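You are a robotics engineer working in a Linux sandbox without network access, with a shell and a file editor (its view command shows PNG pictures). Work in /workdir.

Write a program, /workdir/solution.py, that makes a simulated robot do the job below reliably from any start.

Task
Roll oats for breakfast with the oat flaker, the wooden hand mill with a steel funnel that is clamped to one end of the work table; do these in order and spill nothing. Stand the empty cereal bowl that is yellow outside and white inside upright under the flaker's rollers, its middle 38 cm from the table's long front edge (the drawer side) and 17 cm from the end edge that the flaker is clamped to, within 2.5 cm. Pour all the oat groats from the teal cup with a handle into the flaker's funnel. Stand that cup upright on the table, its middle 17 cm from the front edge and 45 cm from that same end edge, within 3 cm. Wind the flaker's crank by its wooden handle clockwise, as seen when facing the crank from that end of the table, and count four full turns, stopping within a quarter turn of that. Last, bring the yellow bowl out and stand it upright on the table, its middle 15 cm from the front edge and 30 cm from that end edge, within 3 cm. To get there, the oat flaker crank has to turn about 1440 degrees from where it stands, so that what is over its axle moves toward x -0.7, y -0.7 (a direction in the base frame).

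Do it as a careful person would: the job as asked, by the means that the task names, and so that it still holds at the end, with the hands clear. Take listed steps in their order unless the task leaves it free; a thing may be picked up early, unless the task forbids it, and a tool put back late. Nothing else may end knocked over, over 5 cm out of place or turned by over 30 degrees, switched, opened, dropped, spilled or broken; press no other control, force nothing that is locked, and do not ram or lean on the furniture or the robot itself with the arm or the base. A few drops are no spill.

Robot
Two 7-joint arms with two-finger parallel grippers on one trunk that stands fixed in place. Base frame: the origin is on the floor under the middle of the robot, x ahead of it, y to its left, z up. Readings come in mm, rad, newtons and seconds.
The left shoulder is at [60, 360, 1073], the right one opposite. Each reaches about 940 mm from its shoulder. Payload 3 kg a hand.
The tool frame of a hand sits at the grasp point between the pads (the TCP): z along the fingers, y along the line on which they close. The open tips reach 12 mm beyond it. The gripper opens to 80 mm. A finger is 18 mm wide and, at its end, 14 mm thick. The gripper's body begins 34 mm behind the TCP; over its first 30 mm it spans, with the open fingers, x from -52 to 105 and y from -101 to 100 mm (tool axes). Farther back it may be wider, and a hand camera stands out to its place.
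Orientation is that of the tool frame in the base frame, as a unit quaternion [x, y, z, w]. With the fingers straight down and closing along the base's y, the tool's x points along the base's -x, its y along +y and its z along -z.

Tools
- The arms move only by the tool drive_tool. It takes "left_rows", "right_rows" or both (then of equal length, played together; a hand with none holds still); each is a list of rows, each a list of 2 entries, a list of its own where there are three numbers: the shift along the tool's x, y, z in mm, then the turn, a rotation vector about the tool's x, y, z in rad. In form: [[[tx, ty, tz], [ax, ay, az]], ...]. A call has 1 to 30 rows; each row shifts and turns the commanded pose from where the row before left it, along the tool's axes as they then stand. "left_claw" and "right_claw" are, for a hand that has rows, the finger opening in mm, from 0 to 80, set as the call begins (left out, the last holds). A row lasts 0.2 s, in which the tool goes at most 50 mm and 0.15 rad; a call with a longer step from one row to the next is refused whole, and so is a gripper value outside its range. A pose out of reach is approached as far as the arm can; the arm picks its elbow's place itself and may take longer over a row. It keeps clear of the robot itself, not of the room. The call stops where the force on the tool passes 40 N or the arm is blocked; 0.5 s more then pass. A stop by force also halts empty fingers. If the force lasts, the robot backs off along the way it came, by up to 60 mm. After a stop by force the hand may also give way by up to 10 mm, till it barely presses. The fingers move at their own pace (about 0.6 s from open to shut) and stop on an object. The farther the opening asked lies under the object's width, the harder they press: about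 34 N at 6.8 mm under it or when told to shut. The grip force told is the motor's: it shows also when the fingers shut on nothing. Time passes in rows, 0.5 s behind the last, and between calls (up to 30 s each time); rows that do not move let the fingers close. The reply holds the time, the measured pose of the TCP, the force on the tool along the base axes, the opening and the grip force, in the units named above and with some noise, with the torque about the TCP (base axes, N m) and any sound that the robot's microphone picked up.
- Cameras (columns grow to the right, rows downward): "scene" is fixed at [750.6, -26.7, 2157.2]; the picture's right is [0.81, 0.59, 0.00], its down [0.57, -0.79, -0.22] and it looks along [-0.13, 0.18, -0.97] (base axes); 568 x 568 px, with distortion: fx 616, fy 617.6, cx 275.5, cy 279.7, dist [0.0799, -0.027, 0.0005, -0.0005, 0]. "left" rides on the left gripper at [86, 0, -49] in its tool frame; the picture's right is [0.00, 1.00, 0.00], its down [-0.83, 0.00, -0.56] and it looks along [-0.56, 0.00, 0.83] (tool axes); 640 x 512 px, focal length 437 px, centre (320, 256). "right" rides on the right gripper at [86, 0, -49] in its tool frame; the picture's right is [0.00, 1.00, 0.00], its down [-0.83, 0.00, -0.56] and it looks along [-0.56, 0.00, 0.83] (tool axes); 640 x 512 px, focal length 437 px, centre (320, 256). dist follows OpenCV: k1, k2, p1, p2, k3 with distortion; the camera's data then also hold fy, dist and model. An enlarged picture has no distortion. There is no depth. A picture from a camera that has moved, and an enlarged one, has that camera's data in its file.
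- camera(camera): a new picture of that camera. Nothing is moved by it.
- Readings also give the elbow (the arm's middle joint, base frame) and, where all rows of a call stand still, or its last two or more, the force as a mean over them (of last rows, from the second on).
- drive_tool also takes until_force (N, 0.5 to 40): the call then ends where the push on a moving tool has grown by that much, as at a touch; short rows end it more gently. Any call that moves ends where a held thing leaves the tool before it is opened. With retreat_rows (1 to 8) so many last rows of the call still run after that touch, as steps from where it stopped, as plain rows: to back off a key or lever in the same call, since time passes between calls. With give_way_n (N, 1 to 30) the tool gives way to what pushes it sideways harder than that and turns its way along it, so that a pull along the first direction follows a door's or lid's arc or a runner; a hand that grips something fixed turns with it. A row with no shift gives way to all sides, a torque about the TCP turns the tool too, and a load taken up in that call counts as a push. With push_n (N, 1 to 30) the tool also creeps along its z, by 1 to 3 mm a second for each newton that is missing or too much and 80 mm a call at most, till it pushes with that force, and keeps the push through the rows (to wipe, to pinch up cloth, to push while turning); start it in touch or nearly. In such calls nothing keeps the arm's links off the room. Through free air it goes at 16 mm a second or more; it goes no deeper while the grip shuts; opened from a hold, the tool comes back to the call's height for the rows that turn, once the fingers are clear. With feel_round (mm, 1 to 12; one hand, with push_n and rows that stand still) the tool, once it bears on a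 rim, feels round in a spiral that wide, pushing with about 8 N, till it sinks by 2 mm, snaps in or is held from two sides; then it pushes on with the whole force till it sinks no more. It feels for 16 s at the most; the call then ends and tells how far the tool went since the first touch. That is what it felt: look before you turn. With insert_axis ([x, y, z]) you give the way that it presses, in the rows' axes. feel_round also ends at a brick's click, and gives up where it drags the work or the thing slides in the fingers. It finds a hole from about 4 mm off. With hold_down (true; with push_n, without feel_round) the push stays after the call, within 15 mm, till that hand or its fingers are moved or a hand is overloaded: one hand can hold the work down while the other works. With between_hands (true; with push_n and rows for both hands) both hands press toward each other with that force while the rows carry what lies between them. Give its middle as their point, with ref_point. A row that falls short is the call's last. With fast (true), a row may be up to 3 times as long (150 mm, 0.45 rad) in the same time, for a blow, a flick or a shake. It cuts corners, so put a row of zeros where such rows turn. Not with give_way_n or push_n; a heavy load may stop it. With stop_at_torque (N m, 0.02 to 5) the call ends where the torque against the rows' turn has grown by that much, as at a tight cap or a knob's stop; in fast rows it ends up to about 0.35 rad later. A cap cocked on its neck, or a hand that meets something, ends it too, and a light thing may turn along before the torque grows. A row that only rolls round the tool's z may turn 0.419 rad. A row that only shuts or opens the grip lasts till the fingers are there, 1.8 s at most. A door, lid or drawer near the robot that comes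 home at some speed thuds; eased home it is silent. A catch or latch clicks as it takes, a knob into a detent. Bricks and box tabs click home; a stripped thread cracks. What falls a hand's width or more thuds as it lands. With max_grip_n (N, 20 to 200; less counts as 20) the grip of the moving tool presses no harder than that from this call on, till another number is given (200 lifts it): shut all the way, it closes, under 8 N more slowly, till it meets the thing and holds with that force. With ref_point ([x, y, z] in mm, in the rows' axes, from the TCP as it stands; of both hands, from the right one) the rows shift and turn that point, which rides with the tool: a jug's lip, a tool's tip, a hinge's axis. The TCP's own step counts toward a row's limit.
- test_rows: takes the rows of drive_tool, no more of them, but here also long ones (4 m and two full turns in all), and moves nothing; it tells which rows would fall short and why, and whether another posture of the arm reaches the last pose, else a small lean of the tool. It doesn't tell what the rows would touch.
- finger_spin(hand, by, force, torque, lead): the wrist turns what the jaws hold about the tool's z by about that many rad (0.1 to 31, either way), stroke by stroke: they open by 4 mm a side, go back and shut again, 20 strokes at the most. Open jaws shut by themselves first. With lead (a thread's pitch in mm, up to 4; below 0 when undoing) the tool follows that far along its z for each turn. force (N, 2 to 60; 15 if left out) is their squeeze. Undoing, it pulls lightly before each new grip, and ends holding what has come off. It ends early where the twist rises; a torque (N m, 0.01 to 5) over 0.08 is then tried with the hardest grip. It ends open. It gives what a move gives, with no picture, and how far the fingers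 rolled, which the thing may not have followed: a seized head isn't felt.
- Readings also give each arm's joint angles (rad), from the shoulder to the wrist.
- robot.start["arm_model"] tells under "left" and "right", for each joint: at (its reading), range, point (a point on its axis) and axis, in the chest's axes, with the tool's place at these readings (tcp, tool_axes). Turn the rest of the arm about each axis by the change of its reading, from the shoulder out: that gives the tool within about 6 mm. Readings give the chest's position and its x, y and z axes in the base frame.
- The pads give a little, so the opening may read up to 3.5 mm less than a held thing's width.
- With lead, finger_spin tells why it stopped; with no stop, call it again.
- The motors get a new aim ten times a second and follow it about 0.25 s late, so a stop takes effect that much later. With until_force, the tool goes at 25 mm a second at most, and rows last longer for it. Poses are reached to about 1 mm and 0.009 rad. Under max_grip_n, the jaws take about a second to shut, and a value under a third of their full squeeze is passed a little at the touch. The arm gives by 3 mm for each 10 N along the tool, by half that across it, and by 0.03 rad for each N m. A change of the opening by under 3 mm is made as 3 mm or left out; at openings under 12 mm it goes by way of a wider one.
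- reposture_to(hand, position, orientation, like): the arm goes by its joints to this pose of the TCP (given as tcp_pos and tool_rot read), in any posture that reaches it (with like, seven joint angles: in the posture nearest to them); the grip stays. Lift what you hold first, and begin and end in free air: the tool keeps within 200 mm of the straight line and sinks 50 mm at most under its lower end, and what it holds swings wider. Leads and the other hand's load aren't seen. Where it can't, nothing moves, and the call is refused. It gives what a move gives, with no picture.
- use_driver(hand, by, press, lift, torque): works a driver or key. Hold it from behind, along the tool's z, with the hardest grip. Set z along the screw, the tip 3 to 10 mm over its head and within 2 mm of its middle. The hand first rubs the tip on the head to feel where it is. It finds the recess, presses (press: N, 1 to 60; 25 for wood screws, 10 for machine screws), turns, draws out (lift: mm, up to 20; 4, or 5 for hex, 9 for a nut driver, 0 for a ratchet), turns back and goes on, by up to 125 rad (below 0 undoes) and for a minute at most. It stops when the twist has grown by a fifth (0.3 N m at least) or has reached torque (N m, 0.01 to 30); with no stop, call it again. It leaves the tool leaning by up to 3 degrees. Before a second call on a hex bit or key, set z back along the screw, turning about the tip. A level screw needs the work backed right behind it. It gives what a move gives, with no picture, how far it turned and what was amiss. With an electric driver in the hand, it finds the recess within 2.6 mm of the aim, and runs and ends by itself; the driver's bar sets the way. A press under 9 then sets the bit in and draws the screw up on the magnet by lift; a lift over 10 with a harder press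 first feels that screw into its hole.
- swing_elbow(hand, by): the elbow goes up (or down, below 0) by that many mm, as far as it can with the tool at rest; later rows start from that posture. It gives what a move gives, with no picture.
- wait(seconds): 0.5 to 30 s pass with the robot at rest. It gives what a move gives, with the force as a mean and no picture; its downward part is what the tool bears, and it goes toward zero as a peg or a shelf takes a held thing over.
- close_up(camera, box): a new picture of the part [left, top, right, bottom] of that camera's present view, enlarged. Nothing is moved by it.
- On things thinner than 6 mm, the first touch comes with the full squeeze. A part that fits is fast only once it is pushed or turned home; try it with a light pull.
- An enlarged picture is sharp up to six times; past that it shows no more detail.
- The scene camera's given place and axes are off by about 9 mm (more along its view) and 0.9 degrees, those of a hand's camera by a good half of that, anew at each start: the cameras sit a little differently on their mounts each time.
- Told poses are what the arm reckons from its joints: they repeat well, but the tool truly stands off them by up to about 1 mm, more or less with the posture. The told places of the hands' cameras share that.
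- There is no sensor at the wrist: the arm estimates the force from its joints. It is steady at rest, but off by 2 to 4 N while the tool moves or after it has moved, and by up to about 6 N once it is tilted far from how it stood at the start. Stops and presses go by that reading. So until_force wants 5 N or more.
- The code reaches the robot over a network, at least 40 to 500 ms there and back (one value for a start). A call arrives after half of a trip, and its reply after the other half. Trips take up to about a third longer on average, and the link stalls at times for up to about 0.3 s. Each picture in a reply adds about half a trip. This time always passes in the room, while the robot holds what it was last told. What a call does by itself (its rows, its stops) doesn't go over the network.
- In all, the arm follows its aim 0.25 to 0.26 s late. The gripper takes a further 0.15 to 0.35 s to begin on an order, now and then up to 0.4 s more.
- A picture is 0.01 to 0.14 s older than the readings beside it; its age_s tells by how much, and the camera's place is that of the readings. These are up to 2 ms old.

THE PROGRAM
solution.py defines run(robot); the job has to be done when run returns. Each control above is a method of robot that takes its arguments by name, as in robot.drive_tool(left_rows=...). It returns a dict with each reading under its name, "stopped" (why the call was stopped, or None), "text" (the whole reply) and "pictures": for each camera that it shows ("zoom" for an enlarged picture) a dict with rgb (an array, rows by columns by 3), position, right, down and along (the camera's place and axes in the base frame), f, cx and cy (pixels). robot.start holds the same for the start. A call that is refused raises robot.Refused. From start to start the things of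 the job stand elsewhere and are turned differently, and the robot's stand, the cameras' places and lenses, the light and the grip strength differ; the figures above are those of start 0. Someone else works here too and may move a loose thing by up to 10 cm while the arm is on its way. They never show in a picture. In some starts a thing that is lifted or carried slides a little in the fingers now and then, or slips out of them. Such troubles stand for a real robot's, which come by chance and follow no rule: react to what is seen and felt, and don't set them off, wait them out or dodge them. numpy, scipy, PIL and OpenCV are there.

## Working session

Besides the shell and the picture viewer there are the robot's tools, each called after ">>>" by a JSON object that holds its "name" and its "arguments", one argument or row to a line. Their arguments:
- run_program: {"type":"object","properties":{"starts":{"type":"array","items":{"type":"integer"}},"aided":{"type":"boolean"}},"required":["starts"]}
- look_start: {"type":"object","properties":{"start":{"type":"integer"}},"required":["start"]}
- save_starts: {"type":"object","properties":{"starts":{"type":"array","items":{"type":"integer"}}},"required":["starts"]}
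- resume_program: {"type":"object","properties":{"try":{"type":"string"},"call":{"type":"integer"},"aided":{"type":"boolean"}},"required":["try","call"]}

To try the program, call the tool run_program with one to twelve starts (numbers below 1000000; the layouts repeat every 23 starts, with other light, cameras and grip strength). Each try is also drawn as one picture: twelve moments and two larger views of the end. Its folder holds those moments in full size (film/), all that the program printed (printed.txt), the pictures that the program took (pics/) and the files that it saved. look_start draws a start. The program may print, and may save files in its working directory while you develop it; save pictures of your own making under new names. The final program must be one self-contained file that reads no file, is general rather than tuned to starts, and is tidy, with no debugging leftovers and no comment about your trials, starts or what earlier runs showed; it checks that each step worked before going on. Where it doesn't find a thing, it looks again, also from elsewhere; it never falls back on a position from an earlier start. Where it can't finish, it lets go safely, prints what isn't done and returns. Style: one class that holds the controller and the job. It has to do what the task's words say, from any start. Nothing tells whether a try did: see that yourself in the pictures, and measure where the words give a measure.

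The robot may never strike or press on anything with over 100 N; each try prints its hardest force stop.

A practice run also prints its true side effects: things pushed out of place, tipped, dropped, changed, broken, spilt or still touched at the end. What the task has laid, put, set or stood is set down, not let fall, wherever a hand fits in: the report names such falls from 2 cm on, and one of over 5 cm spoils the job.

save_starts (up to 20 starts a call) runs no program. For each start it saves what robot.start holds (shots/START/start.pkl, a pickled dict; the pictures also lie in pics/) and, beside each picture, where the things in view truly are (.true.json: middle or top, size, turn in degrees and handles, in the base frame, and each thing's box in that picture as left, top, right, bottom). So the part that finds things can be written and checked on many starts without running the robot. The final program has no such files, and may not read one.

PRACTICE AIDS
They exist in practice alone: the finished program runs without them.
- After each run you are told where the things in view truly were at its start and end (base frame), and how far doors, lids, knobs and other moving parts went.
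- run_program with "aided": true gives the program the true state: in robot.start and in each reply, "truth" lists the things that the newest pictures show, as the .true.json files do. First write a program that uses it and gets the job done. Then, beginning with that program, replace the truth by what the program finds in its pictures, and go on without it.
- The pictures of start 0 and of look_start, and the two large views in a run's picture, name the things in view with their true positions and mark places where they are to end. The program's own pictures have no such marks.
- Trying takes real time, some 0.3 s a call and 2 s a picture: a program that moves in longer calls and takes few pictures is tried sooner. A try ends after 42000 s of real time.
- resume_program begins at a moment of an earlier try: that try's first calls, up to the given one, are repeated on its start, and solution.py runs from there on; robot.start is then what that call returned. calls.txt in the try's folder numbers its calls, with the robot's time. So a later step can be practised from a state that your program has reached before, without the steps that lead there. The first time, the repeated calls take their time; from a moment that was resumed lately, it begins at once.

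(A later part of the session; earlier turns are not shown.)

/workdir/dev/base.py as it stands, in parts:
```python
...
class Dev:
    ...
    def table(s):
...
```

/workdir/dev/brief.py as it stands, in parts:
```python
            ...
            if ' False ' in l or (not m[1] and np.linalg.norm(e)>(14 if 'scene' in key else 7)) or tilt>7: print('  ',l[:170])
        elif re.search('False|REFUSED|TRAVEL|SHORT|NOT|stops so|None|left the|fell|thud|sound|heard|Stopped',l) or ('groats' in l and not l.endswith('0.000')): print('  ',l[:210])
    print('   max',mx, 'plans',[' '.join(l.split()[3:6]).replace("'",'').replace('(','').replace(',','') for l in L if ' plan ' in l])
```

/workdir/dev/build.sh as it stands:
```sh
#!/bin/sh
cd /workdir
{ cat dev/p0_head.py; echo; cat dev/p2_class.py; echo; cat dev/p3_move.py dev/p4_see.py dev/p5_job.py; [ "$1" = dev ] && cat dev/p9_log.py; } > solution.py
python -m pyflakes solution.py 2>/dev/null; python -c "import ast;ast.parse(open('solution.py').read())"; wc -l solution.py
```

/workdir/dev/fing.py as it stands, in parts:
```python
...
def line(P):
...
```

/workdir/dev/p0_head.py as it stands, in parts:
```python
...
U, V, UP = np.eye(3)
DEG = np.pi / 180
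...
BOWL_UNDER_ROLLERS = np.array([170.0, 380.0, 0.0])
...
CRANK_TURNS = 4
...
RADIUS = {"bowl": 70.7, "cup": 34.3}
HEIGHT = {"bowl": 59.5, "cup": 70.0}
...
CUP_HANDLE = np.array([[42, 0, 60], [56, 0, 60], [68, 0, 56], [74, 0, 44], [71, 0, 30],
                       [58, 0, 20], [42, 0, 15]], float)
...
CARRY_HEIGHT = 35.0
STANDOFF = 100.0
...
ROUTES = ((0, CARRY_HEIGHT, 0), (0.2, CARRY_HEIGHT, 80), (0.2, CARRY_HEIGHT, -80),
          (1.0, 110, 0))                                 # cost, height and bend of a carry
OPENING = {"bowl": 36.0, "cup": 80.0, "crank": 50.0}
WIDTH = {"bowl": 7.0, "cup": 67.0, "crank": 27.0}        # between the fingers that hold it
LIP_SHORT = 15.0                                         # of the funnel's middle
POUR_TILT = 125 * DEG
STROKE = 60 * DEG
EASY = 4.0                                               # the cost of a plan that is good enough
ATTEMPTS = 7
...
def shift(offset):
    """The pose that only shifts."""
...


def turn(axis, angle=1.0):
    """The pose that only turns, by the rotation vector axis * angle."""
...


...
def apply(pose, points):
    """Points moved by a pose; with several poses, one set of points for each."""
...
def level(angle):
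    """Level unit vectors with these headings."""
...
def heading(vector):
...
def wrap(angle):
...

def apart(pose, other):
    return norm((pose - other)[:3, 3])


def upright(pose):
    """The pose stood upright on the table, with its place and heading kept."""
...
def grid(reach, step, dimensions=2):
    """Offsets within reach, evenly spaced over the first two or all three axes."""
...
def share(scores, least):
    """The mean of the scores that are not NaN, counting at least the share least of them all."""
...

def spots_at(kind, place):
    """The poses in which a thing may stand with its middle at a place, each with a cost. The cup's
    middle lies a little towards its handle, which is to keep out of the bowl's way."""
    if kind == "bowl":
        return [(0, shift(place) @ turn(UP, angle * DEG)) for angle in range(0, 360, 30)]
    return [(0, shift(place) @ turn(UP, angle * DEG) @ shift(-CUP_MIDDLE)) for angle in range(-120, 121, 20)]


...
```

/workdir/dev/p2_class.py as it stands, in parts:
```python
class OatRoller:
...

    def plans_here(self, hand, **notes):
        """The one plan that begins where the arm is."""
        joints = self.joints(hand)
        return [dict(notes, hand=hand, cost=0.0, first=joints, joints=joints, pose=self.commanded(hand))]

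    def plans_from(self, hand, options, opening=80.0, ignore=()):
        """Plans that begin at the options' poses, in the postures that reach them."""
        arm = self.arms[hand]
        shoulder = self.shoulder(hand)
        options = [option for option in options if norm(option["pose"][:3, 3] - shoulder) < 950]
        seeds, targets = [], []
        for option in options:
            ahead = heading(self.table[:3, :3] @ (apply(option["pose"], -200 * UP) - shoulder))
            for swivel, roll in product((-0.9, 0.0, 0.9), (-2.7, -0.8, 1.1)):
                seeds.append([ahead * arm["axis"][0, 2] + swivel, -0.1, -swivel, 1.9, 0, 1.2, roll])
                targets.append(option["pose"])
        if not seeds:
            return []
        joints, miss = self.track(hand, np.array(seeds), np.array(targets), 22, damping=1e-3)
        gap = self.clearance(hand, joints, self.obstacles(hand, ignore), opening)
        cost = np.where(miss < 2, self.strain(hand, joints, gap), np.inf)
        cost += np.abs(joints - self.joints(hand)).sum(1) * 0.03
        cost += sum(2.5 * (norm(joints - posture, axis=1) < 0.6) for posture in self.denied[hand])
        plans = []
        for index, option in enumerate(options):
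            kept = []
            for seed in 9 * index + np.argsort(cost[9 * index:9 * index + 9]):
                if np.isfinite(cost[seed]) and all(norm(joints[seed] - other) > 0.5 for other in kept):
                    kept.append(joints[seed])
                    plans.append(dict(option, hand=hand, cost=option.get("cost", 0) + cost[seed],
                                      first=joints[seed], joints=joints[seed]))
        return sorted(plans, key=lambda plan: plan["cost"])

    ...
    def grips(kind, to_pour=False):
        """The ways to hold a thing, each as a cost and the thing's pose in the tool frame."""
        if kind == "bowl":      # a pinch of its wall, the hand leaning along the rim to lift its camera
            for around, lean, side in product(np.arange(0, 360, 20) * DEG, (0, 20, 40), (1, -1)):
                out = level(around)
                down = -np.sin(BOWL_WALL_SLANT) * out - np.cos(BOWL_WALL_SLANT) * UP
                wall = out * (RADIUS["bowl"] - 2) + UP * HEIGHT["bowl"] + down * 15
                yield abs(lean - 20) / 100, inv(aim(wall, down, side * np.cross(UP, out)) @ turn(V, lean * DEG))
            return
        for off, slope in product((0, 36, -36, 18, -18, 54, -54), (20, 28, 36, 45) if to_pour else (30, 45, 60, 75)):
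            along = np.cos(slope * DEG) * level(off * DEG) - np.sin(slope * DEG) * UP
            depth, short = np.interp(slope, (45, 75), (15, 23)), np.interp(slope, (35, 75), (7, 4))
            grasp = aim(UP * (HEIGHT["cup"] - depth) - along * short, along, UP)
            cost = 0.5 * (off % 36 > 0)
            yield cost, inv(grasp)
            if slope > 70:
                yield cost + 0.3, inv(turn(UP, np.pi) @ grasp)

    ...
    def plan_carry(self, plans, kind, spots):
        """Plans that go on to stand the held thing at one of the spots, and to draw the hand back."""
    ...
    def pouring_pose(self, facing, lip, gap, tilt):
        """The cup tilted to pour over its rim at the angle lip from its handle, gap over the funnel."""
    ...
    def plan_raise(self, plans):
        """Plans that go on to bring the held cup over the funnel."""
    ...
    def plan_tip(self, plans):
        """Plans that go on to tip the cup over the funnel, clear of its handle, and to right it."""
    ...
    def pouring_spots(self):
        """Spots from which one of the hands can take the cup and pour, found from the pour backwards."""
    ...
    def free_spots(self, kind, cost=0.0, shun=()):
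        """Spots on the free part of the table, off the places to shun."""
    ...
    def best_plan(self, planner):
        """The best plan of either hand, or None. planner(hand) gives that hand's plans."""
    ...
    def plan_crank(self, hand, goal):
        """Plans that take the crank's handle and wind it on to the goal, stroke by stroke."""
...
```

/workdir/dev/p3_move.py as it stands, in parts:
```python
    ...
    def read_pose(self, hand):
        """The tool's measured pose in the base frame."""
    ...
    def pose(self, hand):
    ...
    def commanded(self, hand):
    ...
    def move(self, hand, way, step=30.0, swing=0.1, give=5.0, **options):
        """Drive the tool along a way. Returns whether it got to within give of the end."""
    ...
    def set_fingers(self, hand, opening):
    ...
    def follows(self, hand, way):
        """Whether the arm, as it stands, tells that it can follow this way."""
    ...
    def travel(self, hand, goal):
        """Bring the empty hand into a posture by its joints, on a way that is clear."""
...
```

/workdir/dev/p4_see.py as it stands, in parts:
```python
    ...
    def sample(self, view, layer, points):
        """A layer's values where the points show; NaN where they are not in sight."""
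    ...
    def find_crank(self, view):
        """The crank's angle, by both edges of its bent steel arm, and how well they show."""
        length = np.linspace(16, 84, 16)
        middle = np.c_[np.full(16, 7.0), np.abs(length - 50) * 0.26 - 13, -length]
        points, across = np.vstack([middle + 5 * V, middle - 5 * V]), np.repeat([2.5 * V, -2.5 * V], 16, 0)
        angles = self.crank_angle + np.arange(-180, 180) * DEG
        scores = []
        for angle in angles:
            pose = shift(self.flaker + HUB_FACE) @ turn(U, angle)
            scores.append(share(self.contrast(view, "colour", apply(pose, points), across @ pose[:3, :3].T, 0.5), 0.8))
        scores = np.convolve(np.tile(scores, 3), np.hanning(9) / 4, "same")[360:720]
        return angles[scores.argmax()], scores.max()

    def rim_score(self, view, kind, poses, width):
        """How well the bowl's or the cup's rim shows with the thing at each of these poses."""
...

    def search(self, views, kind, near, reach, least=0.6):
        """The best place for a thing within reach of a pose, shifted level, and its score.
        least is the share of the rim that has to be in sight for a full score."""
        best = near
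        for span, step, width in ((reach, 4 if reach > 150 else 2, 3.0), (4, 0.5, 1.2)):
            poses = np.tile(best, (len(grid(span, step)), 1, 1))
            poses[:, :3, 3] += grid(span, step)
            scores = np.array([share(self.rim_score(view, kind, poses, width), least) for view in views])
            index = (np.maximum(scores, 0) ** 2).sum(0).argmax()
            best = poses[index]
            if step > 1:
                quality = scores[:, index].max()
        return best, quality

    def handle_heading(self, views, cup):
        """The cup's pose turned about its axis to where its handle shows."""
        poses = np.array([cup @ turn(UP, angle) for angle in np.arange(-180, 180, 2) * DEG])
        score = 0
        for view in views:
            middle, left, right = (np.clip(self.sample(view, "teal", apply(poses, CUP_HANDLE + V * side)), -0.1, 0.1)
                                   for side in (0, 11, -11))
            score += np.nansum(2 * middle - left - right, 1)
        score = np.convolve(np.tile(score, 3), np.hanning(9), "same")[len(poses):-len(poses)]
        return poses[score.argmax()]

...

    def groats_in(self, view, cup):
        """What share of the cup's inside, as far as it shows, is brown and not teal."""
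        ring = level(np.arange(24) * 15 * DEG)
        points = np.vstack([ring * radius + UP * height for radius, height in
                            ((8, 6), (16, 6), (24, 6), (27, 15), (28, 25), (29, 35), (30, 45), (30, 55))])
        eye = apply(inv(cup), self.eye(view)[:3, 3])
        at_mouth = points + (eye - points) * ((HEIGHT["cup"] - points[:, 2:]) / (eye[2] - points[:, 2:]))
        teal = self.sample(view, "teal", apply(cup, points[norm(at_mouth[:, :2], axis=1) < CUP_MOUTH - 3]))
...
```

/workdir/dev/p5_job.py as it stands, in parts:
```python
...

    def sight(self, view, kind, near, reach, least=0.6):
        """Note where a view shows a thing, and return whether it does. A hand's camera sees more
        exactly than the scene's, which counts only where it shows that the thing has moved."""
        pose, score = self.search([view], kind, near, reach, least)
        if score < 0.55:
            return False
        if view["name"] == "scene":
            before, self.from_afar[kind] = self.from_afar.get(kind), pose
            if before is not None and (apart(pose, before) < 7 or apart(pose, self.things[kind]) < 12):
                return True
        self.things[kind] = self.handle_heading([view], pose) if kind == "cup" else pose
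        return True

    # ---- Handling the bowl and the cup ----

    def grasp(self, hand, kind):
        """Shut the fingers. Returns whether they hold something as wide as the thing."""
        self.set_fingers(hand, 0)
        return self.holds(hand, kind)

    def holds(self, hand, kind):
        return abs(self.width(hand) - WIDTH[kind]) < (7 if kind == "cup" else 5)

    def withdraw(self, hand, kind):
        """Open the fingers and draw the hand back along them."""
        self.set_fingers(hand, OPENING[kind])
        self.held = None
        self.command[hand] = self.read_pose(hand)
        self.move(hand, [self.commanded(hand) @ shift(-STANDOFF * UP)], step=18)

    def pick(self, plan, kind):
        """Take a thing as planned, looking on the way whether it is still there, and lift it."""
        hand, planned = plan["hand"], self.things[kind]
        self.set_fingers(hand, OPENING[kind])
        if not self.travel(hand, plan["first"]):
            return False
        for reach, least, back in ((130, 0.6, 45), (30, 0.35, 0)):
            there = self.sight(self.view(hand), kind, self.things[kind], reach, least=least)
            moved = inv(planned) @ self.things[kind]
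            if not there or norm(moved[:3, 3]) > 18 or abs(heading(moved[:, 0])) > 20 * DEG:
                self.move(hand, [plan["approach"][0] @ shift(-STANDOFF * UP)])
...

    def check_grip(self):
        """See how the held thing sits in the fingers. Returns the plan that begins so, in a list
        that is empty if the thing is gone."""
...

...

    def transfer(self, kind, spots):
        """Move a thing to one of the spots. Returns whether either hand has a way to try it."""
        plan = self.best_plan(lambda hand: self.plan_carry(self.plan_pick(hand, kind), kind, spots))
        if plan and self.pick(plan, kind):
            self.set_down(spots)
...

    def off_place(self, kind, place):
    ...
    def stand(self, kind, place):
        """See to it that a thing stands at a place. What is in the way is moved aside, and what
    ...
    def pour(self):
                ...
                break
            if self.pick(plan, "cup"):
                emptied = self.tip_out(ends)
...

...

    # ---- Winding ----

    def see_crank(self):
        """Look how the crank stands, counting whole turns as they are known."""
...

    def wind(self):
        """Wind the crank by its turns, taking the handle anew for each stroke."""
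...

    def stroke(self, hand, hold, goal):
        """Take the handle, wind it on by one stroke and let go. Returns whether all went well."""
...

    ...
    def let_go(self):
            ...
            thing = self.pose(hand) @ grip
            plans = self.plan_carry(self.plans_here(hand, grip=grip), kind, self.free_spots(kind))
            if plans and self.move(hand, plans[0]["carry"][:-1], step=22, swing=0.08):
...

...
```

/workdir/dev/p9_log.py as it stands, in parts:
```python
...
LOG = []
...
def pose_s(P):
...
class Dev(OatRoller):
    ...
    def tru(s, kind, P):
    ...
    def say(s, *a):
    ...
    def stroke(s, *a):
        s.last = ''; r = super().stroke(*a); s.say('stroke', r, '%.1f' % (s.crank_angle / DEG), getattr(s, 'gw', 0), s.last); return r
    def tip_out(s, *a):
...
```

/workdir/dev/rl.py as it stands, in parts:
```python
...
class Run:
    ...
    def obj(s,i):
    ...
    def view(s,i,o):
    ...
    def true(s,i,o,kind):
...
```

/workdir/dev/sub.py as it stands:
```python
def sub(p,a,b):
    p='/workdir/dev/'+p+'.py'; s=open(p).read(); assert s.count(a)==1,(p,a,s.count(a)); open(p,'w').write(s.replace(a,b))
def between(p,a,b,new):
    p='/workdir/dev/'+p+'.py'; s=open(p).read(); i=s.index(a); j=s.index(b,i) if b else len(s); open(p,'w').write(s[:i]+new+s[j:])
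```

```bash
cd /workdir; for f in $(grep -l 'grasp .* cup True 70' runs/0*/dev.txt); do echo $f; grep -A9 'grasp .* cup True 70' $f | grep -v '^   #' | grep 'grasp\|held' | cut -c1-190; done; grep -B1 -A2 REFUSED runs/010_start{3,5}/dev.txt | cut -c1-170
```

```text
runs/010_start11/dev.txt
#51 t73 grasp right cup True 70.3 22.7 [1.3, -1.0, 0.5]
#54 t74 held cup 0.98 w70.3 (346.6,262.7,35.1 h88 t0.4) -> (350.5,261.1,39.8 h91 t5.7)  TRUE [346.1 284.   71. ] h91 t0 ERR [-0.3  1.6  3.3]
#57 t80 held cup 0.85 w70.3 (38.4,381.3,328.4 h77 t0.2) -> (35.3,380.5,326.5 h77 t5.9)  TRUE [ 42.8 404.9 360. ] h76 t6 ERR [ 0.9 -0.   0.3]
#67 t104 held cup 0.84 w70.2 (34.5,380.8,326.7 h77 t5.7) -> (33.3,378.1,327.9 h75 t7.3)  TRUE [ 42.8 404.9 360. ] h76 t6 ERR [-0.2 -1.2  0.5]
#70 t111 held cup 0.90 w70.2 (446.4,159.5,35.5 h80 t0.1) -> (447.2,161.4,39.3 h84 t6.0)  TRUE [449.4 183.6  70. ] h81 t6 ERR [-3.9  0.6  5.2]
runs/010_start3/dev.txt
#50 t71 grasp right cup True 70.2 28.3 [1.5, -3.2, -1.1]
#53 t72 held cup 0.99 w70.2 (239.4,72.7,34.1 h92 t0.1) -> (236.0,71.2,36.4 h95 t3.8)  TRUE [240.8  95.2  70. ] h89 t1 ERR [-4.3  1.6 -0.6]
#56 t79 held cup 0.85 w70.2 (121.9,384.0,328.1 h110 t0.3) -> (125.6,385.6,329.0 h108 t3.7)  TRUE [119.1 406.4 363. ] h104 t5 ERR [-1.   0.6  0.8]
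#66 t102 held cup 0.89 w70.2 (126.8,386.5,329.5 h108 t3.7) -> (126.8,385.4,329.4 h110 t2.9)  TRUE [120.6 407.8 363. ] h104 t4 ERR [-1.9 -0.5  0.7]
#69 t109 held cup 1.00 w70.2 (454.1,160.5,36.2 h100 t0.3) -> (455.4,160.4,36.5 h97 t3.0)  TRUE [452.9 184.3  70. ] h94 t2 ERR [-0.9 -0.   0. ]
runs/010_start5/dev.txt
#56 t93 grasp right cup True 70.0 38.5 [0.0, -2.8, -2.0]
#59 t95 held cup 1.00 w70.0 (459.4,152.2,34.2 h94 t0.1) -> (461.2,151.4,36.0 h95 t4.1)  TRUE [460.7 175.1  70. ] h90 t0 ERR [-2.9  2.6 -0.2]
#62 t103 held cup 0.79 w70.2 (122.8,385.3,328.6 h110 t0.2) -> (122.8,382.3,329.0 h109 t2.2)  TRUE [118.4 405.7 363. ] h105 t4 ERR [-2.3  0.2  0.3]
#72 t128 held cup 0.86 w70.0 (122.6,382.8,328.8 h109 t2.2) -> (123.3,384.4,328.8 h111 t1.3)  TRUE [118.4 405.7 363. ] h105 t4 ERR [-3.1  0.6  0.9]
#75 t135 held cup 0.99 w70.0 (451.0,159.3,35.6 h100 t0.1) -> (449.8,161.9,34.9 h100 t0.6)  TRUE [450.8 183.6  69. ] h93 t3 ERR [-4.7  3.1  0.7]
runs/012_start18/dev.txt
#75 t144 grasp left cup True 70.6 26.0 [0.5, -1.8, -0.5]
#78 t145 held cup True w70.6 (297.9,196.9,34.3 h60 t0.1) -> (297.9,196.9,34.3 h60 t0.1)  TRUE [307.2 218.3  70. ] h59 t1 ERR [ 0.6  3.9 -0.9]
#81 t153 held cup True w70.6 (70.5,355.0,327.8 h60 t0.1) -> (70.5,355.0,327.8 h60 t0.1)  TRUE [ 78.8 374.5 363. ] h59 t1 ERR [ 0.8  4.5 -0.4]
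#91 t178 held cup True w69.1 (70.6,353.6,326.6 h60 t0.2) -> (70.6,353.6,326.6 h60 t0.2)  TRUE [ 79.6 373.8 368. ] h57 t3 ERR [ 0.1  3.8 -6.6]
#94 t186 held cup True w68.0 (440.8,164.7,35.2 h20 t0.1) -> (440.8,164.7,35.2 h20 t0.1)  TRUE [456.4 173.7  79. ] h16 t12 ERR [ 5.   4.8 -9. ]
runs/010_start3/dev.txt-#83 t130 plan wind ('right', 5.98, array([75., 35.])) 2s
runs/010_start3/dev.txt:   #90 reposture_to REFUSED it found no way there; nothing moved
runs/010_start3/dev.txt-#90 t143 TRAVEL right False 0.32 wind
runs/010_start3/dev.txt-#96 t153 crank seen left 2.0 0.93 0.0
runs/010_start3/dev.txt-#97 t155 plan wind ('right', 6.18, array([60., 35.])) 2s
runs/010_start3/dev.txt:   #102 reposture_to REFUSED it found no way there; nothing moved
runs/010_start3/dev.txt-#102 t165 TRAVEL right False 0.33 wind
runs/010_start3/dev.txt-#108 t176 crank seen left 3.0 0.94 0.0
--
runs/010_start5/dev.txt-#88 t159 plan wind ('right', 6.0, array([75., 35.])) 2s
runs/010_start5/dev.txt:   #95 reposture_to REFUSED it found no way there; nothing moved
runs/010_start5/dev.txt-#95 t173 TRAVEL right False 0.32 wind
runs/010_start5/dev.txt-#101 t183 crank seen left 3.0 0.90 0.0
runs/010_start5/dev.txt-#102 t186 plan wind ('right', 6.17, array([60., 35.])) 2s
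runs/010_start5/dev.txt:   #107 reposture_to REFUSED it found no way there; nothing moved
runs/010_start5/dev.txt-#107 t196 TRAVEL right False 0.33 wind
runs/010_start5/dev.txt-#113 t207 crank seen left 3.0 0.91 0.0
```

```bash
cd /workdir; grep -i -B2 'refus' runs/010_start3/calls.txt | cut -c1-330 | head -20; for s in 012_start12 012_start19 012_start20 010_start6 010_start14; do grep -i -B1 'refus' runs/$s/calls.txt | cut -c1-330; done; grep 'plan wind' runs/010_*/dev.txt | cut -c1-120; cat dev/off1.py
```

```text
runs/010_start0/dev.txt:#118 t207 plan wind ('left', 3.55, array([-105.,   45.])) 2s
runs/010_start10/dev.txt:#135 t234 plan wind ('left', 3.52, array([-90.,  45.])) 2s
runs/010_start11/dev.txt:#85 t133 plan wind ('left', 4.2, array([-105.,   45.])) 3s
runs/010_start14/dev.txt:#111 t204 plan wind ('left', 3.64, array([-120.,   45.])) 2s
runs/010_start14/dev.txt:#118 t216 plan wind ('left', 3.68, array([-75.,  35.])) 2s
runs/010_start3/dev.txt:#83 t130 plan wind ('right', 5.98, array([75., 35.])) 2s
runs/010_start3/dev.txt:#97 t155 plan wind ('right', 6.18, array([60., 35.])) 2s
runs/010_start3/dev.txt:#109 t178 plan wind ('right', 6.97, array([90., 45.])) 3s
runs/010_start4/dev.txt:#139 t251 plan wind ('left', 3.54, array([-90.,  45.])) 2s
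runs/010_start5/dev.txt:#88 t159 plan wind ('right', 6.0, array([75., 35.])) 2s
runs/010_start5/dev.txt:#102 t186 plan wind ('right', 6.17, array([60., 35.])) 2s
runs/010_start5/dev.txt:#114 t210 plan wind ('right', 6.94, array([90., 45.])) 2s
runs/010_start6/dev.txt:#84 t137 plan wind ('left', 3.76, array([-90.,  45.])) 3s
runs/010_start8/dev.txt:#83 t138 plan wind ('left', 6.69, array([-120.,   45.])) 2s
import sys,time; sys.path.insert(0,'/workdir/dev')
import truth as TR, numpy as np
src=''.join(open(f'/workdir/dev/{n}.py').read() for n in('p0_head','p2_class','p3_move'))
exec(src)
np.set_printoptions(suppress=True,precision=2,linewidth=200)
class Rb: pass
def mk(s):
    d,t=TR.load(s); r=Rb(); r.start=d; o=OatRoller(r)
    o.table=shift(t['corner'])@turn(UP,-45*DEG)
    Ti=inv(o.table)
    o.things={'bowl':shift(apply(Ti,t['bowl'])),'cup':shift(apply(Ti,t['cup']))@turn(UP,90*DEG)}
    for h in HANDS:
        q=REST; o.state[h+'_joint angles']=q; P=o.table@o.forward(h,q[None])[0][0]
        o.state[h+'_tcp_pos']=P[:3,3]; o.state[h+'_tool_rot']=Rotation.from_matrix(P[:3,:3]).as_quat()
    return o
def c(p): return '%5.2f'%p[0]['cost'] if p else '  -  '
def sp(P): return '(%d,%d,%d)'%(P[0,3],P[1,3],round(heading(P[:,0])/DEG))
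if __name__=='__main__':
  for s in map(int,sys.argv[1:]):
    o=mk(s); t0=time.time(); out=f'{s:2d} '+sp(o.things['bowl'])+sp(o.things['cup'])
    T=lambda:' %.0fs'%(time.time()-t0)
    p=o.plan_carry(o.plan_pick('right','bowl'),'bowl',spots_at('bowl',BOWL_UNDER_ROLLERS)); out+=' bowl '+c(p)+T()
    o.things['bowl']=shift(BOWL_UNDER_ROLLERS)
    ends=spots_at('cup',CUP_PLACE)+o.free_spots('cup',1.5)
    for h in HANDS:
        p=o.plan_tip(o.plan_raise(o.plan_pick(h,'cup',True))); out+=f' | pour {h} '+c(p)
        p=o.plan_carry(p,'cup',ends); out+=' '+c(p)+(sp(p[0]['spot']) if p else '')+T()
    spots=o.pouring_spots(); out+=' | stage '+' '.join('%.1f'%a+sp(b) for a,b in spots[:2])+T()
    p=o.plan_carry(o.plan_pick('right','cup'),'cup',spots); out+=' '+c(p)
    if p:
        o.things['cup']=p[0]['spot']; out+=sp(p[0]['spot'])
        p=o.best_plan(lambda h:o.plan_carry(o.plan_tip(o.plan_raise(o.plan_pick(h,'cup',True))),'cup',ends))
        if p:
            out+=f" {p['hand']} "+c([p])+sp(p['spot']); o.things['cup']=p['spot']
            out+=' fin '+c(o.plan_carry(o.plan_pick('right','cup'),'cup',spots_at('cup',CUP_PLACE)))+T()
    o.things['cup']=shift(CUP_PLACE)@turn(UP,90*DEG)
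    for h in HANDS:
        p=o.plan_crank(h,8*np.pi); out+=' | crank '+c(p)+(' %d %d'%tuple(np.round(np.array(p[0]['hold'])/DEG)) if p else '')+T()
    p=o.plan_carry(o.plan_pick('right','bowl'),'bowl',spots_at('bowl',BOWL_PLACE)); out+=' | out '+c(p)+T()
    print(out,flush=True)
```

```bash
cd /workdir; sed -n '98,112p' runs/010_start3/calls.txt | cut -c1-300; cat > /tmp/a.py <<'E'
exec(open('/workdir/dev/rl.py').read())
np.set_printoptions(precision=2)
for name,a,b in (('010_start3',86,91),('010_start3',99,103),('010_start3',112,118),('010_start14',112,119)):
    R=Run(name); print(name)
    for n,nm,k,rep in R.log:
        if a<=n<=b and nm=='reposture_to': print(n,k['hand'],np.array(k['like']),np.array(k['position']), rep['stopped'])
print(np.array(R.start['arm_model']['right']['range']).T)
E
python /tmp/a.py; sed -n '/#111 /,/#126 /p' runs/010_start14/dev.txt | cut -c1-200
```

```text
98 160.5 s reposture_to
99 163.2 s reposture_to
100 165.1 s reposture_to
101 167.9 s reposture_to
102 169.9 s reposture_to
103 171.8 s reposture_to
104 173.6 s reposture_to
105 175.5 s reposture_to
106 175.6 s camera
107 177.6 s reposture_to
108 182.1 s drive_tool
109 184.1 s reposture_to
110 186.6 s reposture_to
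111 188.3 s reposture_to
112 190.0 s reposture_to
010_start3
86 right [-0.26 -0.01  0.02  0.47 -0.01  2.63 -0.6 ] [ 327.85 -427.61 1567.75] None
87 right [ 0.34  0.11 -0.04  0.86 -0.47  2.25 -1.38] [ 514.89 -319.27 1466.81] None
88 right [ 0.94  0.23 -0.1   1.26 -0.92  1.88 -2.16] [ 562.75  -54.98 1346.16] None
89 right [ 1.54  0.35 -0.16  1.65 -1.38  1.5  -2.93] [ 363.38  242.6  1189.67] None
91 right [ 1.5   0.3  -0.11  1.51 -1.39  1.55 -3.13] [ 362.42  242.83 1289.38] None
010_start3
99 right [ 0.12 -0.25  0.23  1.64 -0.5   1.91 -1.48] [ 481.76 -306.92 1361.27] None
100 right [ 0.49  0.09  0.45  1.59 -1.    1.81 -2.35] [ 524.62  -50.76 1293.1 ] None
101 right [ 0.87  0.44  0.68  1.53 -1.5   1.72 -3.22] [ 366.37  245.57 1203.98] None
103 right [ 0.5   0.19  0.45  1.39 -1.    1.92 -2.35] [ 542.32  -53.4  1319.48] None
010_start3
112 right [ 0.48 -0.11  0.39  1.76 -1.13  1.64 -2.07] [ 525.52  -92.06 1350.39] None
113 right [ 0.85  0.14  0.58  1.8  -1.69  1.46 -2.8 ] [ 360.32  223.11 1294.23] None
114 right [ 0.98  0.62  0.48  1.93 -1.89  1.67 -2.26] [360.32 223.11 974.23] None
010_start14
113 left [-0.77 -0.05  0.36  1.69  0.7   2.03 -0.29] [ 514.11  395.05 1273.26] None
115 left [-0.25 -0.6   0.    1.7   0.    2.   -0.6 ] [ 341.99  431.96 1424.92] None
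116 left [-0.58  0.12 -0.    1.84  0.82  1.67 -0.76] [ 573.43  511.65 1146.54] None
118 left [-0.25 -0.6   0.    1.7   0.    2.   -0.6 ] [ 341.99  431.96 1424.92] None
[[-2.86 -1.73 -2.86  0.1  -2.86 -0.58 -3.65]
 [ 2.86  1.73  2.86  3.04  2.86  3.12  2.08]]
#111 t204 plan wind ('left', 3.64, array([-120.,   45.])) 2s
   #114 reposture_to REFUSED it found no way there; nothing moved
#114 t209 TRAVEL left False 1.10 wind
#117 t214 crank seen left 2.0 0.90 0.0
#118 t216 plan wind ('left', 3.68, array([-75.,  35.])) 2s
#126 t233 stroke True 59.2 27.0 off [ 0.8 -3.4 -3.6] F [ -0.6 -12.2  -6.3] w 26.6
```

```bash
cd /workdir; cat > dev/off10.py <<'E'
exec(open('/workdir/dev/rl.py').read())
def rim_steps(self, view):
    hand, kind, grip = self.held
    out = level(np.arange(72) * 5 * DEG)[:, None]
    points = UP * HEIGHT[kind] + out * (RADIUS[kind] + np.arange(-15, 15, 0.25))[:, None]
    profile = self.sample(view, "colour", apply(self.pose(hand) @ grip, points))
    return np.minimum(norm(np.diff(profile, axis=1), axis=2), 0.25).reshape(12, 6, -1)
def slide(before, now):
    seen = np.isfinite(before + now).mean((1, 2)) > 0.6
    before, now = (np.nan_to_num(steps[seen] - np.nanmean(steps[seen], 2, keepdims=True)) for steps in (before, now))
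    shifts = np.arange(-48, 49)
    match = [(before * np.roll(now, by, 2)).sum((1, 2)) for by in shifts]
    s = shifts[np.argmax(match, 0)] / 4
    return np.median(np.abs(s)), s
import warnings; warnings.simplefilter('ignore')
for d in sorted(glob.glob('/workdir/runs/'+sys.argv[1]+'_*'),key=lambda d:int(d.split('start')[-1])):
    R=Run(d); ref=None
    for i,sn in enumerate(R.snaps):
        if 'pick' in sn['by']: ref=None
        if 'check_grip' in sn['by'] and sn['name']!='scene':
            o=R.obj(i); v=R.view(i,o); hand,kind,grip=o.held
            if kind!='cup': continue
            if ref is None: g0=grip
            o.held=hand,kind,g0
            now=rim_steps(o,v); T=inv(o.pose(hand))@R.true(i+1,o,kind); tilt=R.snaps[i+1]['truth']['groat scoop']['tilt']
            if ref is None: ref=now; T0=T; continue
            m,s=slide(ref,now)
            print(d[-11:],i,'slide %.1f'%m,s,'true',(inv(T0)@T)[:3,3],'t',tilt,'slope%.0f'%(np.arcsin(-o.pose(hand)[2,2])/DEG))
E
OMP_NUM_THREADS=1 python dev/off10.py 012 | cut -c1-150; OMP_NUM_THREADS=1 python dev/off10.py 010 | awk '$4>0.6' | cut -c1-150
```

```text
/012_start7 27 slide 0.5 [-0.2 -0.5 -0.5 -0.8  0.2] true [0.8 0.2 0.1] t 0 slope20
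/012_start7 30 slide 0.5 [-0.8 -0.5 -0.2 -0.2 -0.5] true [ 0.8 -1.  -0.1] t 0 slope20
/012_start7 32 slide 0.2 [-0.2 -0.5 -0.5 -0.2  0. ] true [ 0.5 -0.2 -0.1] t 0 slope20
/012_start9 25 slide 1.0 [-1.  -1.  -1.  -0.8 -0.5] true [-0.5 -0.1  0.6] t 0 slope20
/012_start9 28 slide 0.5 [-0.8 -0.8 -0.5 -0.2 -0.5] true [ 0.4 -1.1  0.3] t 1 slope20
/012_start9 30 slide 2.5 [-2.8 -2.8 -2.5 -2.  -2. ] true [ 0.8 -1.   2. ] t 2 slope20
012_start12 25 slide 0.2 [ 0.   0.  -0.2 -0.2  0.2] true [-0.3  0.6 -0.8] t 0 slope20
012_start12 28 slide 0.2 [0.2 0.5 0.5 0.2 0. ] true [ 0.   0.3 -0.4] t 0 slope20
012_start12 30 slide 0.5 [-0.5 -0.5 -0.5 -0.5 -0.2] true [ 0.5  0.8 -0.3] t 0 slope20
012_start13 25 slide 1.5 [-1.2 -1.8 -1.8 -1.5 -0.5] true [0.5 0.6 2.1] t 2 slope20
012_start13 28 slide 0.5 [-0.5 -0.5  0.   0.2 -0.8] true [-0.  -0.6  0.9] t 2 slope20
012_start13 30 slide 0.5 [-0.5 -0.8 -0.5 -0.5 -0.2] true [0.6 0.  0.5] t 2 slope20
012_start15 25 slide 8.5 [-8.  -9.  -8.5] true [ -9.2  -7.7 -34.2] t 17 slope75
012_start15 33 slide 0.8 [ 0.  -1.  -0.8 -0.8 -0.5] true [-0.5  1.2  0.2] t 0 slope20
012_start15 36 slide 0.2 [ 0.2 -0.5 -0.5 -0.2  0. ] true [-0.8  0.7  0.6] t 0 slope20
012_start15 38 slide 0.5 [ 0.2 -0.8 -0.5 -0.5 -0.2] true [-1.1  0.5 -0. ] t 0 slope20
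012_start16 25 slide 2.0 [-2.  -2.2 -2.2 -2.  -1.5] true [0.  1.4 1.8] t 2 slope20
012_start16 28 slide 2.5 [-2.5 -2.8 -2.5 -2.  -2. ] true [0.3 0.7 1.5] t 2 slope20
012_start16 30 slide 2.8 [-2.8 -3.  -2.8 -2.  -2. ] true [1.2 1.6 1.7] t 2 slope20
012_start17 25 slide 0.5 [ 0.  -0.5 -0.5 -0.5  0.5] true [ 0.8  0.4 -1.1] t 0 slope20
012_start17 28 slide 2.0 [-1.  -2.  -2.2 -2.   0.2] true [0.6 1.7 0.1] t 0 slope20
012_start17 30 slide 0.0 [0.  0.  0.  0.5 0.2] true [ 1.2 -0.1 -1.1] t 0 slope20
012_start18 25 slide 0.9 [1.  0.8] true [ 0.1 -0.   1. ] t 0 slope75
012_start18 33 slide 0.5 [ 0.5  0.8  0.8 -0.2  0.2] true [-0.6 -0.2 -0.5] t 1 slope20
012_start18 36 slide 5.5 [-6.5 -6.5 -5.2 -4.5 -5.5] true [0.4 0.5 5.7] t 3 slope20
012_start18 38 slide 7.0 [-7.  -7.8 -8.2 -6.2 -7. ] true [-2.6 -0.3  8.1] t 12 slope20
012_start18 48 slide 0.1 [ 0.   0.  -0.2 -0.2] true [ 0.1 -0.2 -0.1] t 0 slope60
012_start19 25 slide 0.2 [ 0.  -0.2 -0.5 -0.5  0.2] true [-0.6  0.7  0.2] t 0 slope20
012_start19 28 slide 0.2 [-0.5 -0.2 -0.2  0.  -0.2] true [-0.3  0.6 -0.1] t 1 slope20
012_start19 30 slide 0.2 [-0.2  0.   0.   0.2 -0.2] true [ 0.3  0.5 -0.2] t 1 slope20
012_start20 25 slide 0.5 [-0.8  0.2] true [-0.  -1.   0.2] t 0 slope75
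012_start20 33 slide 0.8 [ 0.8  0.2 -0.2 -0.8  1. ] true [-0.2 -0.9 -0.3] t 0 slope20
012_start20 36 slide 0.8 [ 0.2 -0.8 -1.2 -1.5  0.8] true [-0.4  0.9  0.4] t 2 slope20
012_start20 38 slide 0.8 [-0.5 -0.8 -1.  -0.8  0. ] true [-1.2  1.   0.1] t 1 slope20
012_start21 25 slide 0.0 [ 0.   0.  -0.2  0.   0. ] true [ 0.4 -0.2 -0.9] t 1 slope20
012_start21 28 slide 0.0 [0.2 0.2 0.  0.  0. ] true [ 0.9  0.4 -0.2] t 1 slope20
012_start21 30 slide 0.0 [-0.2  0.   0.  -0.2  0. ] true [ 0.8 -0.1  0.3] t 1 slope20
012_start22 25 slide 0.2 [0.2 0.2] true [ 0.5 -0.1  0.4] t 0 slope75
012_start22 33 slide 0.2 [0.2 0.2 0.2 0.2 0.2] true [ 0.   0.7 -0.3] t 1 slope20
012_start22 36 slide 0.0 [0.  0.  0.  0.  0.2] true [ 0.2  0.1 -0.3] t 1 slope20
012_start22 38 slide 0.2 [-0.2 -0.2 -0.2 -0.2  0. ] true [ 0.5  0.2 -0.1] t 1 slope20
/010_start0 40 slide 0.8 [ 0.   0.5  1.   1.  -0.8] true [-3.4 -2.3  2.5] t 6 slope14
/010_start4 25 slide 1.1 [-1.2 -1. ] true [-0.4 -0.7 -0.7] t 1 slope74
/010_start4 38 slide 0.8 [0.8 0.8 0.8 0.5 0.5] true [-0.2 -4.7 -0.5] t 7 slope17
/010_start6 25 slide 1.2 [-1.2 -1.2 -1.2 -1.  -0.8] true [ 1.1 -4.3 -0.9] t 8 slope16
/010_start6 30 slide 0.8 [-0.8 -0.8 -0.8 -0.5 -0.2] true [ 0.1 -3.2  0.6] t 6 slope15
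010_start14 36 slide 2.8 [-2.8 -3.2 -3.2 -2.5 -1.5] true [ 0.9 -0.3  3.4] t 6 slope18
010_start14 38 slide 3.0 [-3.  -3.5 -3.  -2.  -2. ] true [ 1.3 -0.5  1.5] t 6 slope18
```

```bash
cd /workdir; cat > dev/off11.py <<'E'
exec(open('/workdir/dev/rl.py').read())
def hh(self, view, cup, mode):
    poses = np.array([cup @ turn(UP, angle) for angle in np.arange(-180, 180, 2) * DEG])
    middle, left, right = (np.clip(self.sample(view, "teal", apply(poses, CUP_HANDLE + V * side)), -0.1, 0.1) for side in (0, 11, -11))
    if mode==0: score = np.nansum(2 * middle - left - right, 1)/2
    if mode==1: score = np.nansum(np.maximum(middle - np.maximum(left, right),0), 1)
    if mode==2: score = np.nansum(np.maximum(middle - np.maximum(left, right),0)+0.3*(middle - (left+ right)/2), 1)
    score = np.convolve(np.tile(score, 3), np.hanning(9)/4, "same")[len(poses):-len(poses)]
    k=score.argmax(); far=np.abs(wrap((np.arange(180)-k)*2*DEG))>25*DEG
    return poses[k], score[k], score[far].max()
rows=[]
for d in sorted(glob.glob('/workdir/runs/01[02]_*')):
    R=Run(d); last=None
    for i,sn in enumerate(R.snaps):
        by=sn['by']
        if not ('glances' in by and 'locate' in by or 'pick' in by or 'lower' in by) or 'groat scoop' not in sn['fresh']: continue
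        o=R.obj(i); v=R.view(i,o); T=R.true(i,o,'cup')
        if sn['name']=='scene':
            if last is not None and apart(T,last)<2: continue
            last=T
        T[2,3]=0
        P,q=o.search([v],'cup',T,12,0.6)
        if q<0.55: continue
        r=[hh(o,v,P,m) for m in range(3)]
        e=[wrap(heading(p[:,0])-heading(T[:,0]))/DEG for p,_,_ in r]
        rows.append((sn['name']=='scene',*e,r[1][1],r[1][2]))
        if max(map(abs,e))>7 or r[1][1]<0.15: print(d[-11:],i,sn['name'],sn['file'][-14:],by[:2],np.array(e),['%.2f/%.2f'%x[1:] for x in r])
rows=np.array(rows)
for s in (0,1): x=rows[rows[:,0]==s]; print(s,len(x),np.median(np.abs(x[:,1:4]),0),np.percentile(np.abs(x[:,1:4]),90,0),'%.2f'%np.percentile(x[:,4],5),'%.2f'%x[:,5].max())
E
OMP_NUM_THREADS=1 python dev/off11.py | cut -c1-190
```

```text
012_start18 40 left s/118_left.png ['lower', 'set_down'] [78.  2.  2.] ['0.25/0.24', '0.42/0.01', '0.48/0.08']
012_start22 12 right /027_right.png ['pick', 'transfer'] [38. 38. 38.] ['0.23/0.15', '0.12/0.09', '0.19/0.13']
0 104 [2. 2. 2.] [4. 4. 4.] 0.30 0.26
1 58 [0. 0. 0.] [2. 2. 2.] 0.26 0.13
```

```bash
cd /workdir; cat > /tmp/e.py <<'E'
exec(open('/workdir/dev/sub.py').read())
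between('p4_see','    def handle_heading','    def groats_in','''    def handle_heading(self, view, cup):
        """The cup's pose turned about its axis to where its handle shows, if it shows."""
        poses = np.array([cup @ turn(UP, angle) for angle in np.arange(-180, 180, 2) * DEG])
        middle, left, right = (self.sample(view, "teal", apply(poses, CUP_HANDLE + V * side)).clip(-0.1, 0.1)
                               for side in (0, 11, -11))
        scores = smooth_round(np.nansum(np.maximum(middle - np.maximum(left, right), 0), 1))
        return poses[scores.argmax()] if scores.max() > 0.1 else cup

    def rim_steps(self):
        """How sharply the hand's picture changes across the held cup's rim, by sectors of it."""
        hand, _, grip = self.held
        out = level(np.arange(72) * 5 * DEG)[:, None]
        points = UP * HEIGHT["cup"] + out * (RADIUS["cup"] + np.arange(-15, 15, 0.25))[:, None]
        profile = self.sample(self.view(hand), "colour", apply(self.pose(hand) @ grip, points))
        return np.minimum(norm(np.diff(profile, axis=1), axis=2), 0.25).reshape(12, 6, -1)

    def slide(self, before):
        """How far the held cup's rim has moved in the hand's picture, in mm, since it showed as before."""
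        both = np.array([before, self.rim_steps()])
        both = both[:, np.isfinite(both).all(0).mean((1, 2)) > 0.6]
        before, now = np.nan_to_num(both - np.nanmean(both, (2, 3), keepdims=True))
        shifts = np.arange(-48, 49)
        matches = [(before * np.roll(now, by, 2)).sum((1, 2)) for by in shifts]
        return np.median(np.abs(shifts[np.argmax(matches, 0)])) / 4

''')
sub('p4_see','''        scores = np.convolve(np.tile(scores, 3), np.hanning(9) / 4, "same")[360:720]
''','''        scores = smooth_round(scores)
''')
sub('p0_head','def spots_at(','''def smooth_round(scores):
    """Scores for angles all round, each evened out with its neighbours."""
    return np.convolve(np.tile(scores, 3), np.hanning(9) / 4, "same")[len(scores):-len(scores)]


def spots_at(''')
sub('p0_head','''def apart(pose, other):
    return norm((pose - other)[:3, 3])
''','''def apart(kind, pose, other):
    """How far two poses of a standing thing differ: in place, or for the cup at its handle."""
    spin = abs(wrap(heading(pose[:, 0]) - heading(other[:, 0]))) if kind == "cup" else 0
    return max(norm((pose - other)[:3, 3]), 50 * spin)
''')
sub('p2_class','cost = 0.5 * (off % 36 > 0)','cost = 2.0 * (off % 36 > 0)       # its wall is flatter at every tenth of its round')
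sub('p0_head','(1.0, 110, 0))  ','(2.5, 110, 0))  ')
between('p5_job','    def sight(','    def transfer(','''    def sight(self, view, kind, near, reach, least=0.6):
        """Note where a view shows a thing, and return whether it does. A hand's camera sees more
        exactly than the scene's, which counts only where it shows that the thing has moved."""
        pose, score = self.search(view, kind, near, reach, least)
        if score < 0.55:
            return False
        if kind == "cup":
            pose = self.handle_heading(view, pose)
        if view["name"] == "scene":
            before, self.from_afar[kind] = self.from_afar.get(kind), pose
            if before is not None and min(apart(kind, pose, before) - 7, apart(kind, pose, self.things[kind]) - 12) < 0:
                return True
        self.things[kind] = pose
        return True

    # ---- Handling the bowl and the cup ----

    def grasp(self, hand, kind):
        """Shut the fingers. Returns whether they hold something as wide as the thing."""
        self.set_fingers(hand, 0)
        return self.holds(hand, kind)

    def holds(self, hand, kind):
        return not self.empty(hand) and abs(self.width(hand) - WIDTH[kind]) < 7

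    def empty(self, hand):
        """Whether the fingers have shut on nothing."""
        return self.width(hand) < 1.2

    def withdraw(self, hand, kind):
        """Let go and draw the hand back along its fingers. Fingers that have lost the thing stay
        shut, as they may be inside it."""
        if not self.empty(hand):
            self.set_fingers(hand, OPENING[kind])
        self.held = None
        self.command[hand] = self.read_pose(hand)
        self.move(hand, [self.commanded(hand) @ shift(-STANDOFF * UP)], step=18)

    def take(self, plan, kind):
        """Grasp a thing as planned, looking on the way whether it is still there."""
        hand, planned = plan["hand"], self.things[kind]
        self.set_fingers(hand, OPENING[kind])
        if not self.travel(hand, plan["first"]):
            return False
        for reach, least, back in ((130, 0.6, 45), (30, 0.35, 0)):
            there = self.sight(self.view(hand), kind, self.things[kind], reach, least)
            if not there or apart(kind, planned, self.things[kind]) > 18:
                self.move(hand, [plan["approach"][0] @ shift(-STANDOFF * UP)])
                return False
            grasp = self.things[kind] @ inv(plan["grip"])
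            way = [grasp @ shift(-45 * UP), grasp @ shift(-back * UP)]
            if not self.move(hand, way, step=15, **({} if back else dict(until_force=10))):
                self.withdraw(hand, kind)
                return False
        if not self.grasp(hand, kind):
            self.withdraw(hand, kind)
            return False
        self.held = hand, kind, inv(self.pose(hand)) @ self.things[kind]
        return True

    def lift(self):
        """Lift the held thing off the table. Returns whether it is still in the fingers."""
        hand, kind, _ = self.held
        self.move(hand, [shift(UP * CARRY_HEIGHT) @ self.commanded(hand)], step=10)
        if self.empty(hand):
            self.withdraw(hand, kind)
        return self.held is not None

    def set_down(self, spots):
        """Carry the held thing to the best of the spots, or else to a free one, and stand it there."""
        hand, kind, _ = self.held
        for _ in range(3):
            if self.empty(hand):
                return self.withdraw(hand, kind)
            here = self.plans_here()
            plans = self.plan_carry(here, kind, spots) or self.plan_carry(here, kind, self.free_spots(kind))
            if plans and self.move(hand, plans[0]["carry"][:-1], step=22, swing=0.08) and not self.empty(hand):
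                return self.lower(plans[0]["spot"])
        raise RuntimeError(f"there is no way to set the {kind} down")

    def lower(self, spot):
        """Lower the held thing onto a spot by touch, as it may have slid, let go and see where it stands."""
        hand, kind, grip = self.held
        for force in (6, 9, 12):
            self.move(hand, [shift(-UP * 20) @ spot @ inv(grip)], step=3, until_force=force)
            if (self.pose(hand) @ grip)[2, 3] < 4 or self.empty(hand):
                break
        self.things[kind] = upright(self.pose(hand) @ grip)
        self.withdraw(hand, kind)
        self.sight(self.view(hand), kind, self.things[kind], 50)

''')
sub('p5_job','if plan and self.pick(plan, kind):','if plan and self.take(plan, kind) and self.lift():')
between('p2_class','    def plans_here','    def plans_from','''    def plans_here(self):
        """The one plan that begins where the arm with the held thing is."""
        hand, _, grip = self.held
        joints = self.joints(hand)
        return [dict(hand=hand, grip=grip, cost=0.0, first=joints, joints=joints, pose=self.commanded(hand))]

''')
between('p4_see','    def search','    def handle_heading','''    def search(self, view, kind, near, reach, least):
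        """The best place for a thing within reach of a pose, shifted level, and its score.
        least is the share of the rim that has to be in sight for a full score."""
        best, scores = near, []
        for span, step, width in ((reach, 4 if reach > 150 else 2, 3.0), (4, 0.5, 1.2)):
            poses = np.tile(best, (len(grid(span, step)), 1, 1))
            poses[:, :3, 3] += grid(span, step)
            scores.append(share(self.rim_score(view, kind, poses, width), least))
            best = poses[scores[-1].argmax()]
        return best, scores[0].max()

''')
between('p5_job','            if self.pick(plan, "cup"):','    # ---- Winding','''            if not self.take(plan, "cup"):
                continue
            seat = self.rim_steps()
            if self.lift():
                emptied = self.bring_up(seat, ends) and self.tip_out(seat)
                self.set_down(ends if emptied else self.pouring_spots())
                if emptied:
                    return
        raise RuntimeError("the cup could not be emptied into the funnel")

    def sits_well(self, seat):
        """Whether the cup is still in the fingers, and about as it sat when it was grasped."""
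        return self.holds(self.held[0], "cup") and self.slide(seat) < MOST_SLIDE

    def bring_up(self, seat, ends):
        """Raise the held cup over the funnel, to where it can be tipped. Returns whether it is there."""
        plans = self.plan_carry(self.plan_tip(self.plan_raise(self.plans_here())), "cup", ends)
        return bool(plans) and self.sits_well(seat) and self.move(self.held[0], plans[0]["raise"], step=22, swing=0.08)

    def tip_out(self, seat):
        """Tip the cup over the funnel, look into it and right it. Returns whether it is empty."""
        hand, _, grip = self.held
        for _ in range(3):
            plan = next((plan for plan in self.plan_tip(self.plans_here()) if self.follows(hand, plan["tip"])), None)
            if plan is None or not self.sits_well(seat):
                return False

            def tilted(start, end):
                return [self.pouring_pose(*plan["lip"], tilt) @ inv(grip)
                        for tilt in np.linspace(start, end, int(abs(end - start) / (5 * DEG)) + 2)]

            if not (self.move(hand, tilted(0, 70 * DEG), step=12) and
                    self.move(hand, tilted(70 * DEG, POUR_TILT), swing=0.03)):
                self.move(hand, [plan["upright"]], step=12, swing=0.08)
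                return False
            self.state.update(self.robot.wait(seconds=2))
            self.move(hand, tilted(POUR_TILT, 80 * DEG))
            emptied = not self.empty(hand) and self.groats_in(self.view(hand), self.pose(hand) @ grip) < 0.08
            self.move(hand, tilted(80 * DEG, 0) + [plan["upright"]])
            if emptied:
                return True
        return False

''')
sub('p0_head','POUR_TILT = 125 * DEG\n','POUR_TILT = 125 * DEG\nMOST_SLIDE = 7.0                                         # of a cup that is still poured from\n')
between('p5_job','    def wind(','    def stroke(','''    def bowl_stays(self):
        """Look whether the bowl, as far as it shows, is still under the rollers."""
        self.sight(self.view("scene"), "bowl", self.things["bowl"], 120)
        return self.off_place("bowl", BOWL_UNDER_ROLLERS) < 20

    def wind(self):
        """Wind the crank by its turns, taking the handle anew for each stroke."""
        self.see_crank()
        goal = self.crank_angle + CRANK_TURNS * 2 * np.pi
        for _ in range(2 * ATTEMPTS):
            self.stand("bowl", BOWL_UNDER_ROLLERS)
            plan = self.best_plan(lambda hand: self.plan_crank(hand, goal))
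            if plan is None:
                break
            hand = plan["hand"]
            self.set_fingers(hand, OPENING["crank"])
            if not self.travel(hand, plan["first"]):
                continue
            while self.crank_angle < goal - 10 * DEG and self.bowl_stays() and self.stroke(hand, plan["hold"], goal):
                pass
            self.withdraw(hand, "crank")
            self.see_crank()
            if self.crank_angle > goal - 25 * DEG:
                return
        raise RuntimeError("the crank could not be wound all the way")

''')
sub('p5_job','self.plan_carry(self.plans_here(hand, grip=grip), kind','self.plan_carry(self.plans_here(), kind')
# dev logger
between('p9_log','    def search','    def sight','''    def search(s, view, kind, *a):
        P, q = super().search(view, kind, *a); s.q = q; s.P = P; return P, q
''')
between('p9_log','    def check_grip','    def groats_in','''    def peek(s, what):
        if s.robot.T is not None and s.held:
            hand, kind, grip = s.held; s.view('scene'); P = s.pose(hand) @ grip
            s.say('held', kind, what, 'w%.1f' % s.width(hand), pose_s(P), s.tru(kind, P))
    def lift(s):
        r = super().lift(); s.peek('lifted')
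        if not r: s.say('LOST at lift')
        return r
    def lower(s, spot):
        s.peek('carried'); s.say('lower', 'w%.1f' % s.width(s.held[0])); super().lower(spot)
    def withdraw(s, hand, kind):
        if s.empty(hand): s.say('LOST', kind, pose_s(s.pose(hand)))
        elif s.held and kind != 'crank':
            z = (s.pose(hand) @ s.held[2])[2, 3]; s.say('release z%.1f' % z, 'SLID' if abs(z) > 6 else '')
        super().withdraw(hand, kind)
    def slide(s, b):
        r = super().slide(b); s.say('slide %.1f' % r, 'SLID' if r > 4 else ''); s.peek('slide'); return r
    def reposture(s, hand, joints):
        q = s.joints(hand); r = super().reposture(hand, joints)
        if not r: s.say('POSTURE', hand, np.round(q, 2).tolist(), np.round(joints, 2).tolist(), np.round(s.joints(hand), 2).tolist())
        return r
    def bowl_stays(s):
        n = len(LOG); r = super().bowl_stays(); line = LOG[n:]; del LOG[n:]; s.bq = line[-1].split()[5:8]
        if not r: s.say('BOWL MOVED', line)
        return r
''')
sub('p9_log',"getattr(s, 'gw', 0), s.last)","getattr(s, 'gw', 0), s.last, 'bowl', *s.bq[1:])")
sub('brief',"'False|REFUSED|","'False|SLID|LOST|MOVED|POSTURE|REFUSED|")
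E
python /tmp/e.py && sh dev/build.sh dev; sed -n '/def wind/,/def stroke/p' dev/p5_job.py | head -5; grep -n 'search(\[' dev/*.py | head
```

```text
1389 solution.py
    def wind(self):
        """Wind the crank by its turns, taking the handle anew for each stroke."""
        self.see_crank()
        goal = self.crank_angle + CRANK_TURNS * 2 * np.pi
        for _ in range(2 * ATTEMPTS):
dev/off11.py:22:        P,q=o.search([v],'cup',T,12,0.6)
dev/off6.py:18:                T=R.true(i,o,kind); P,q=o.search([v],kind,upright(T),40)
```

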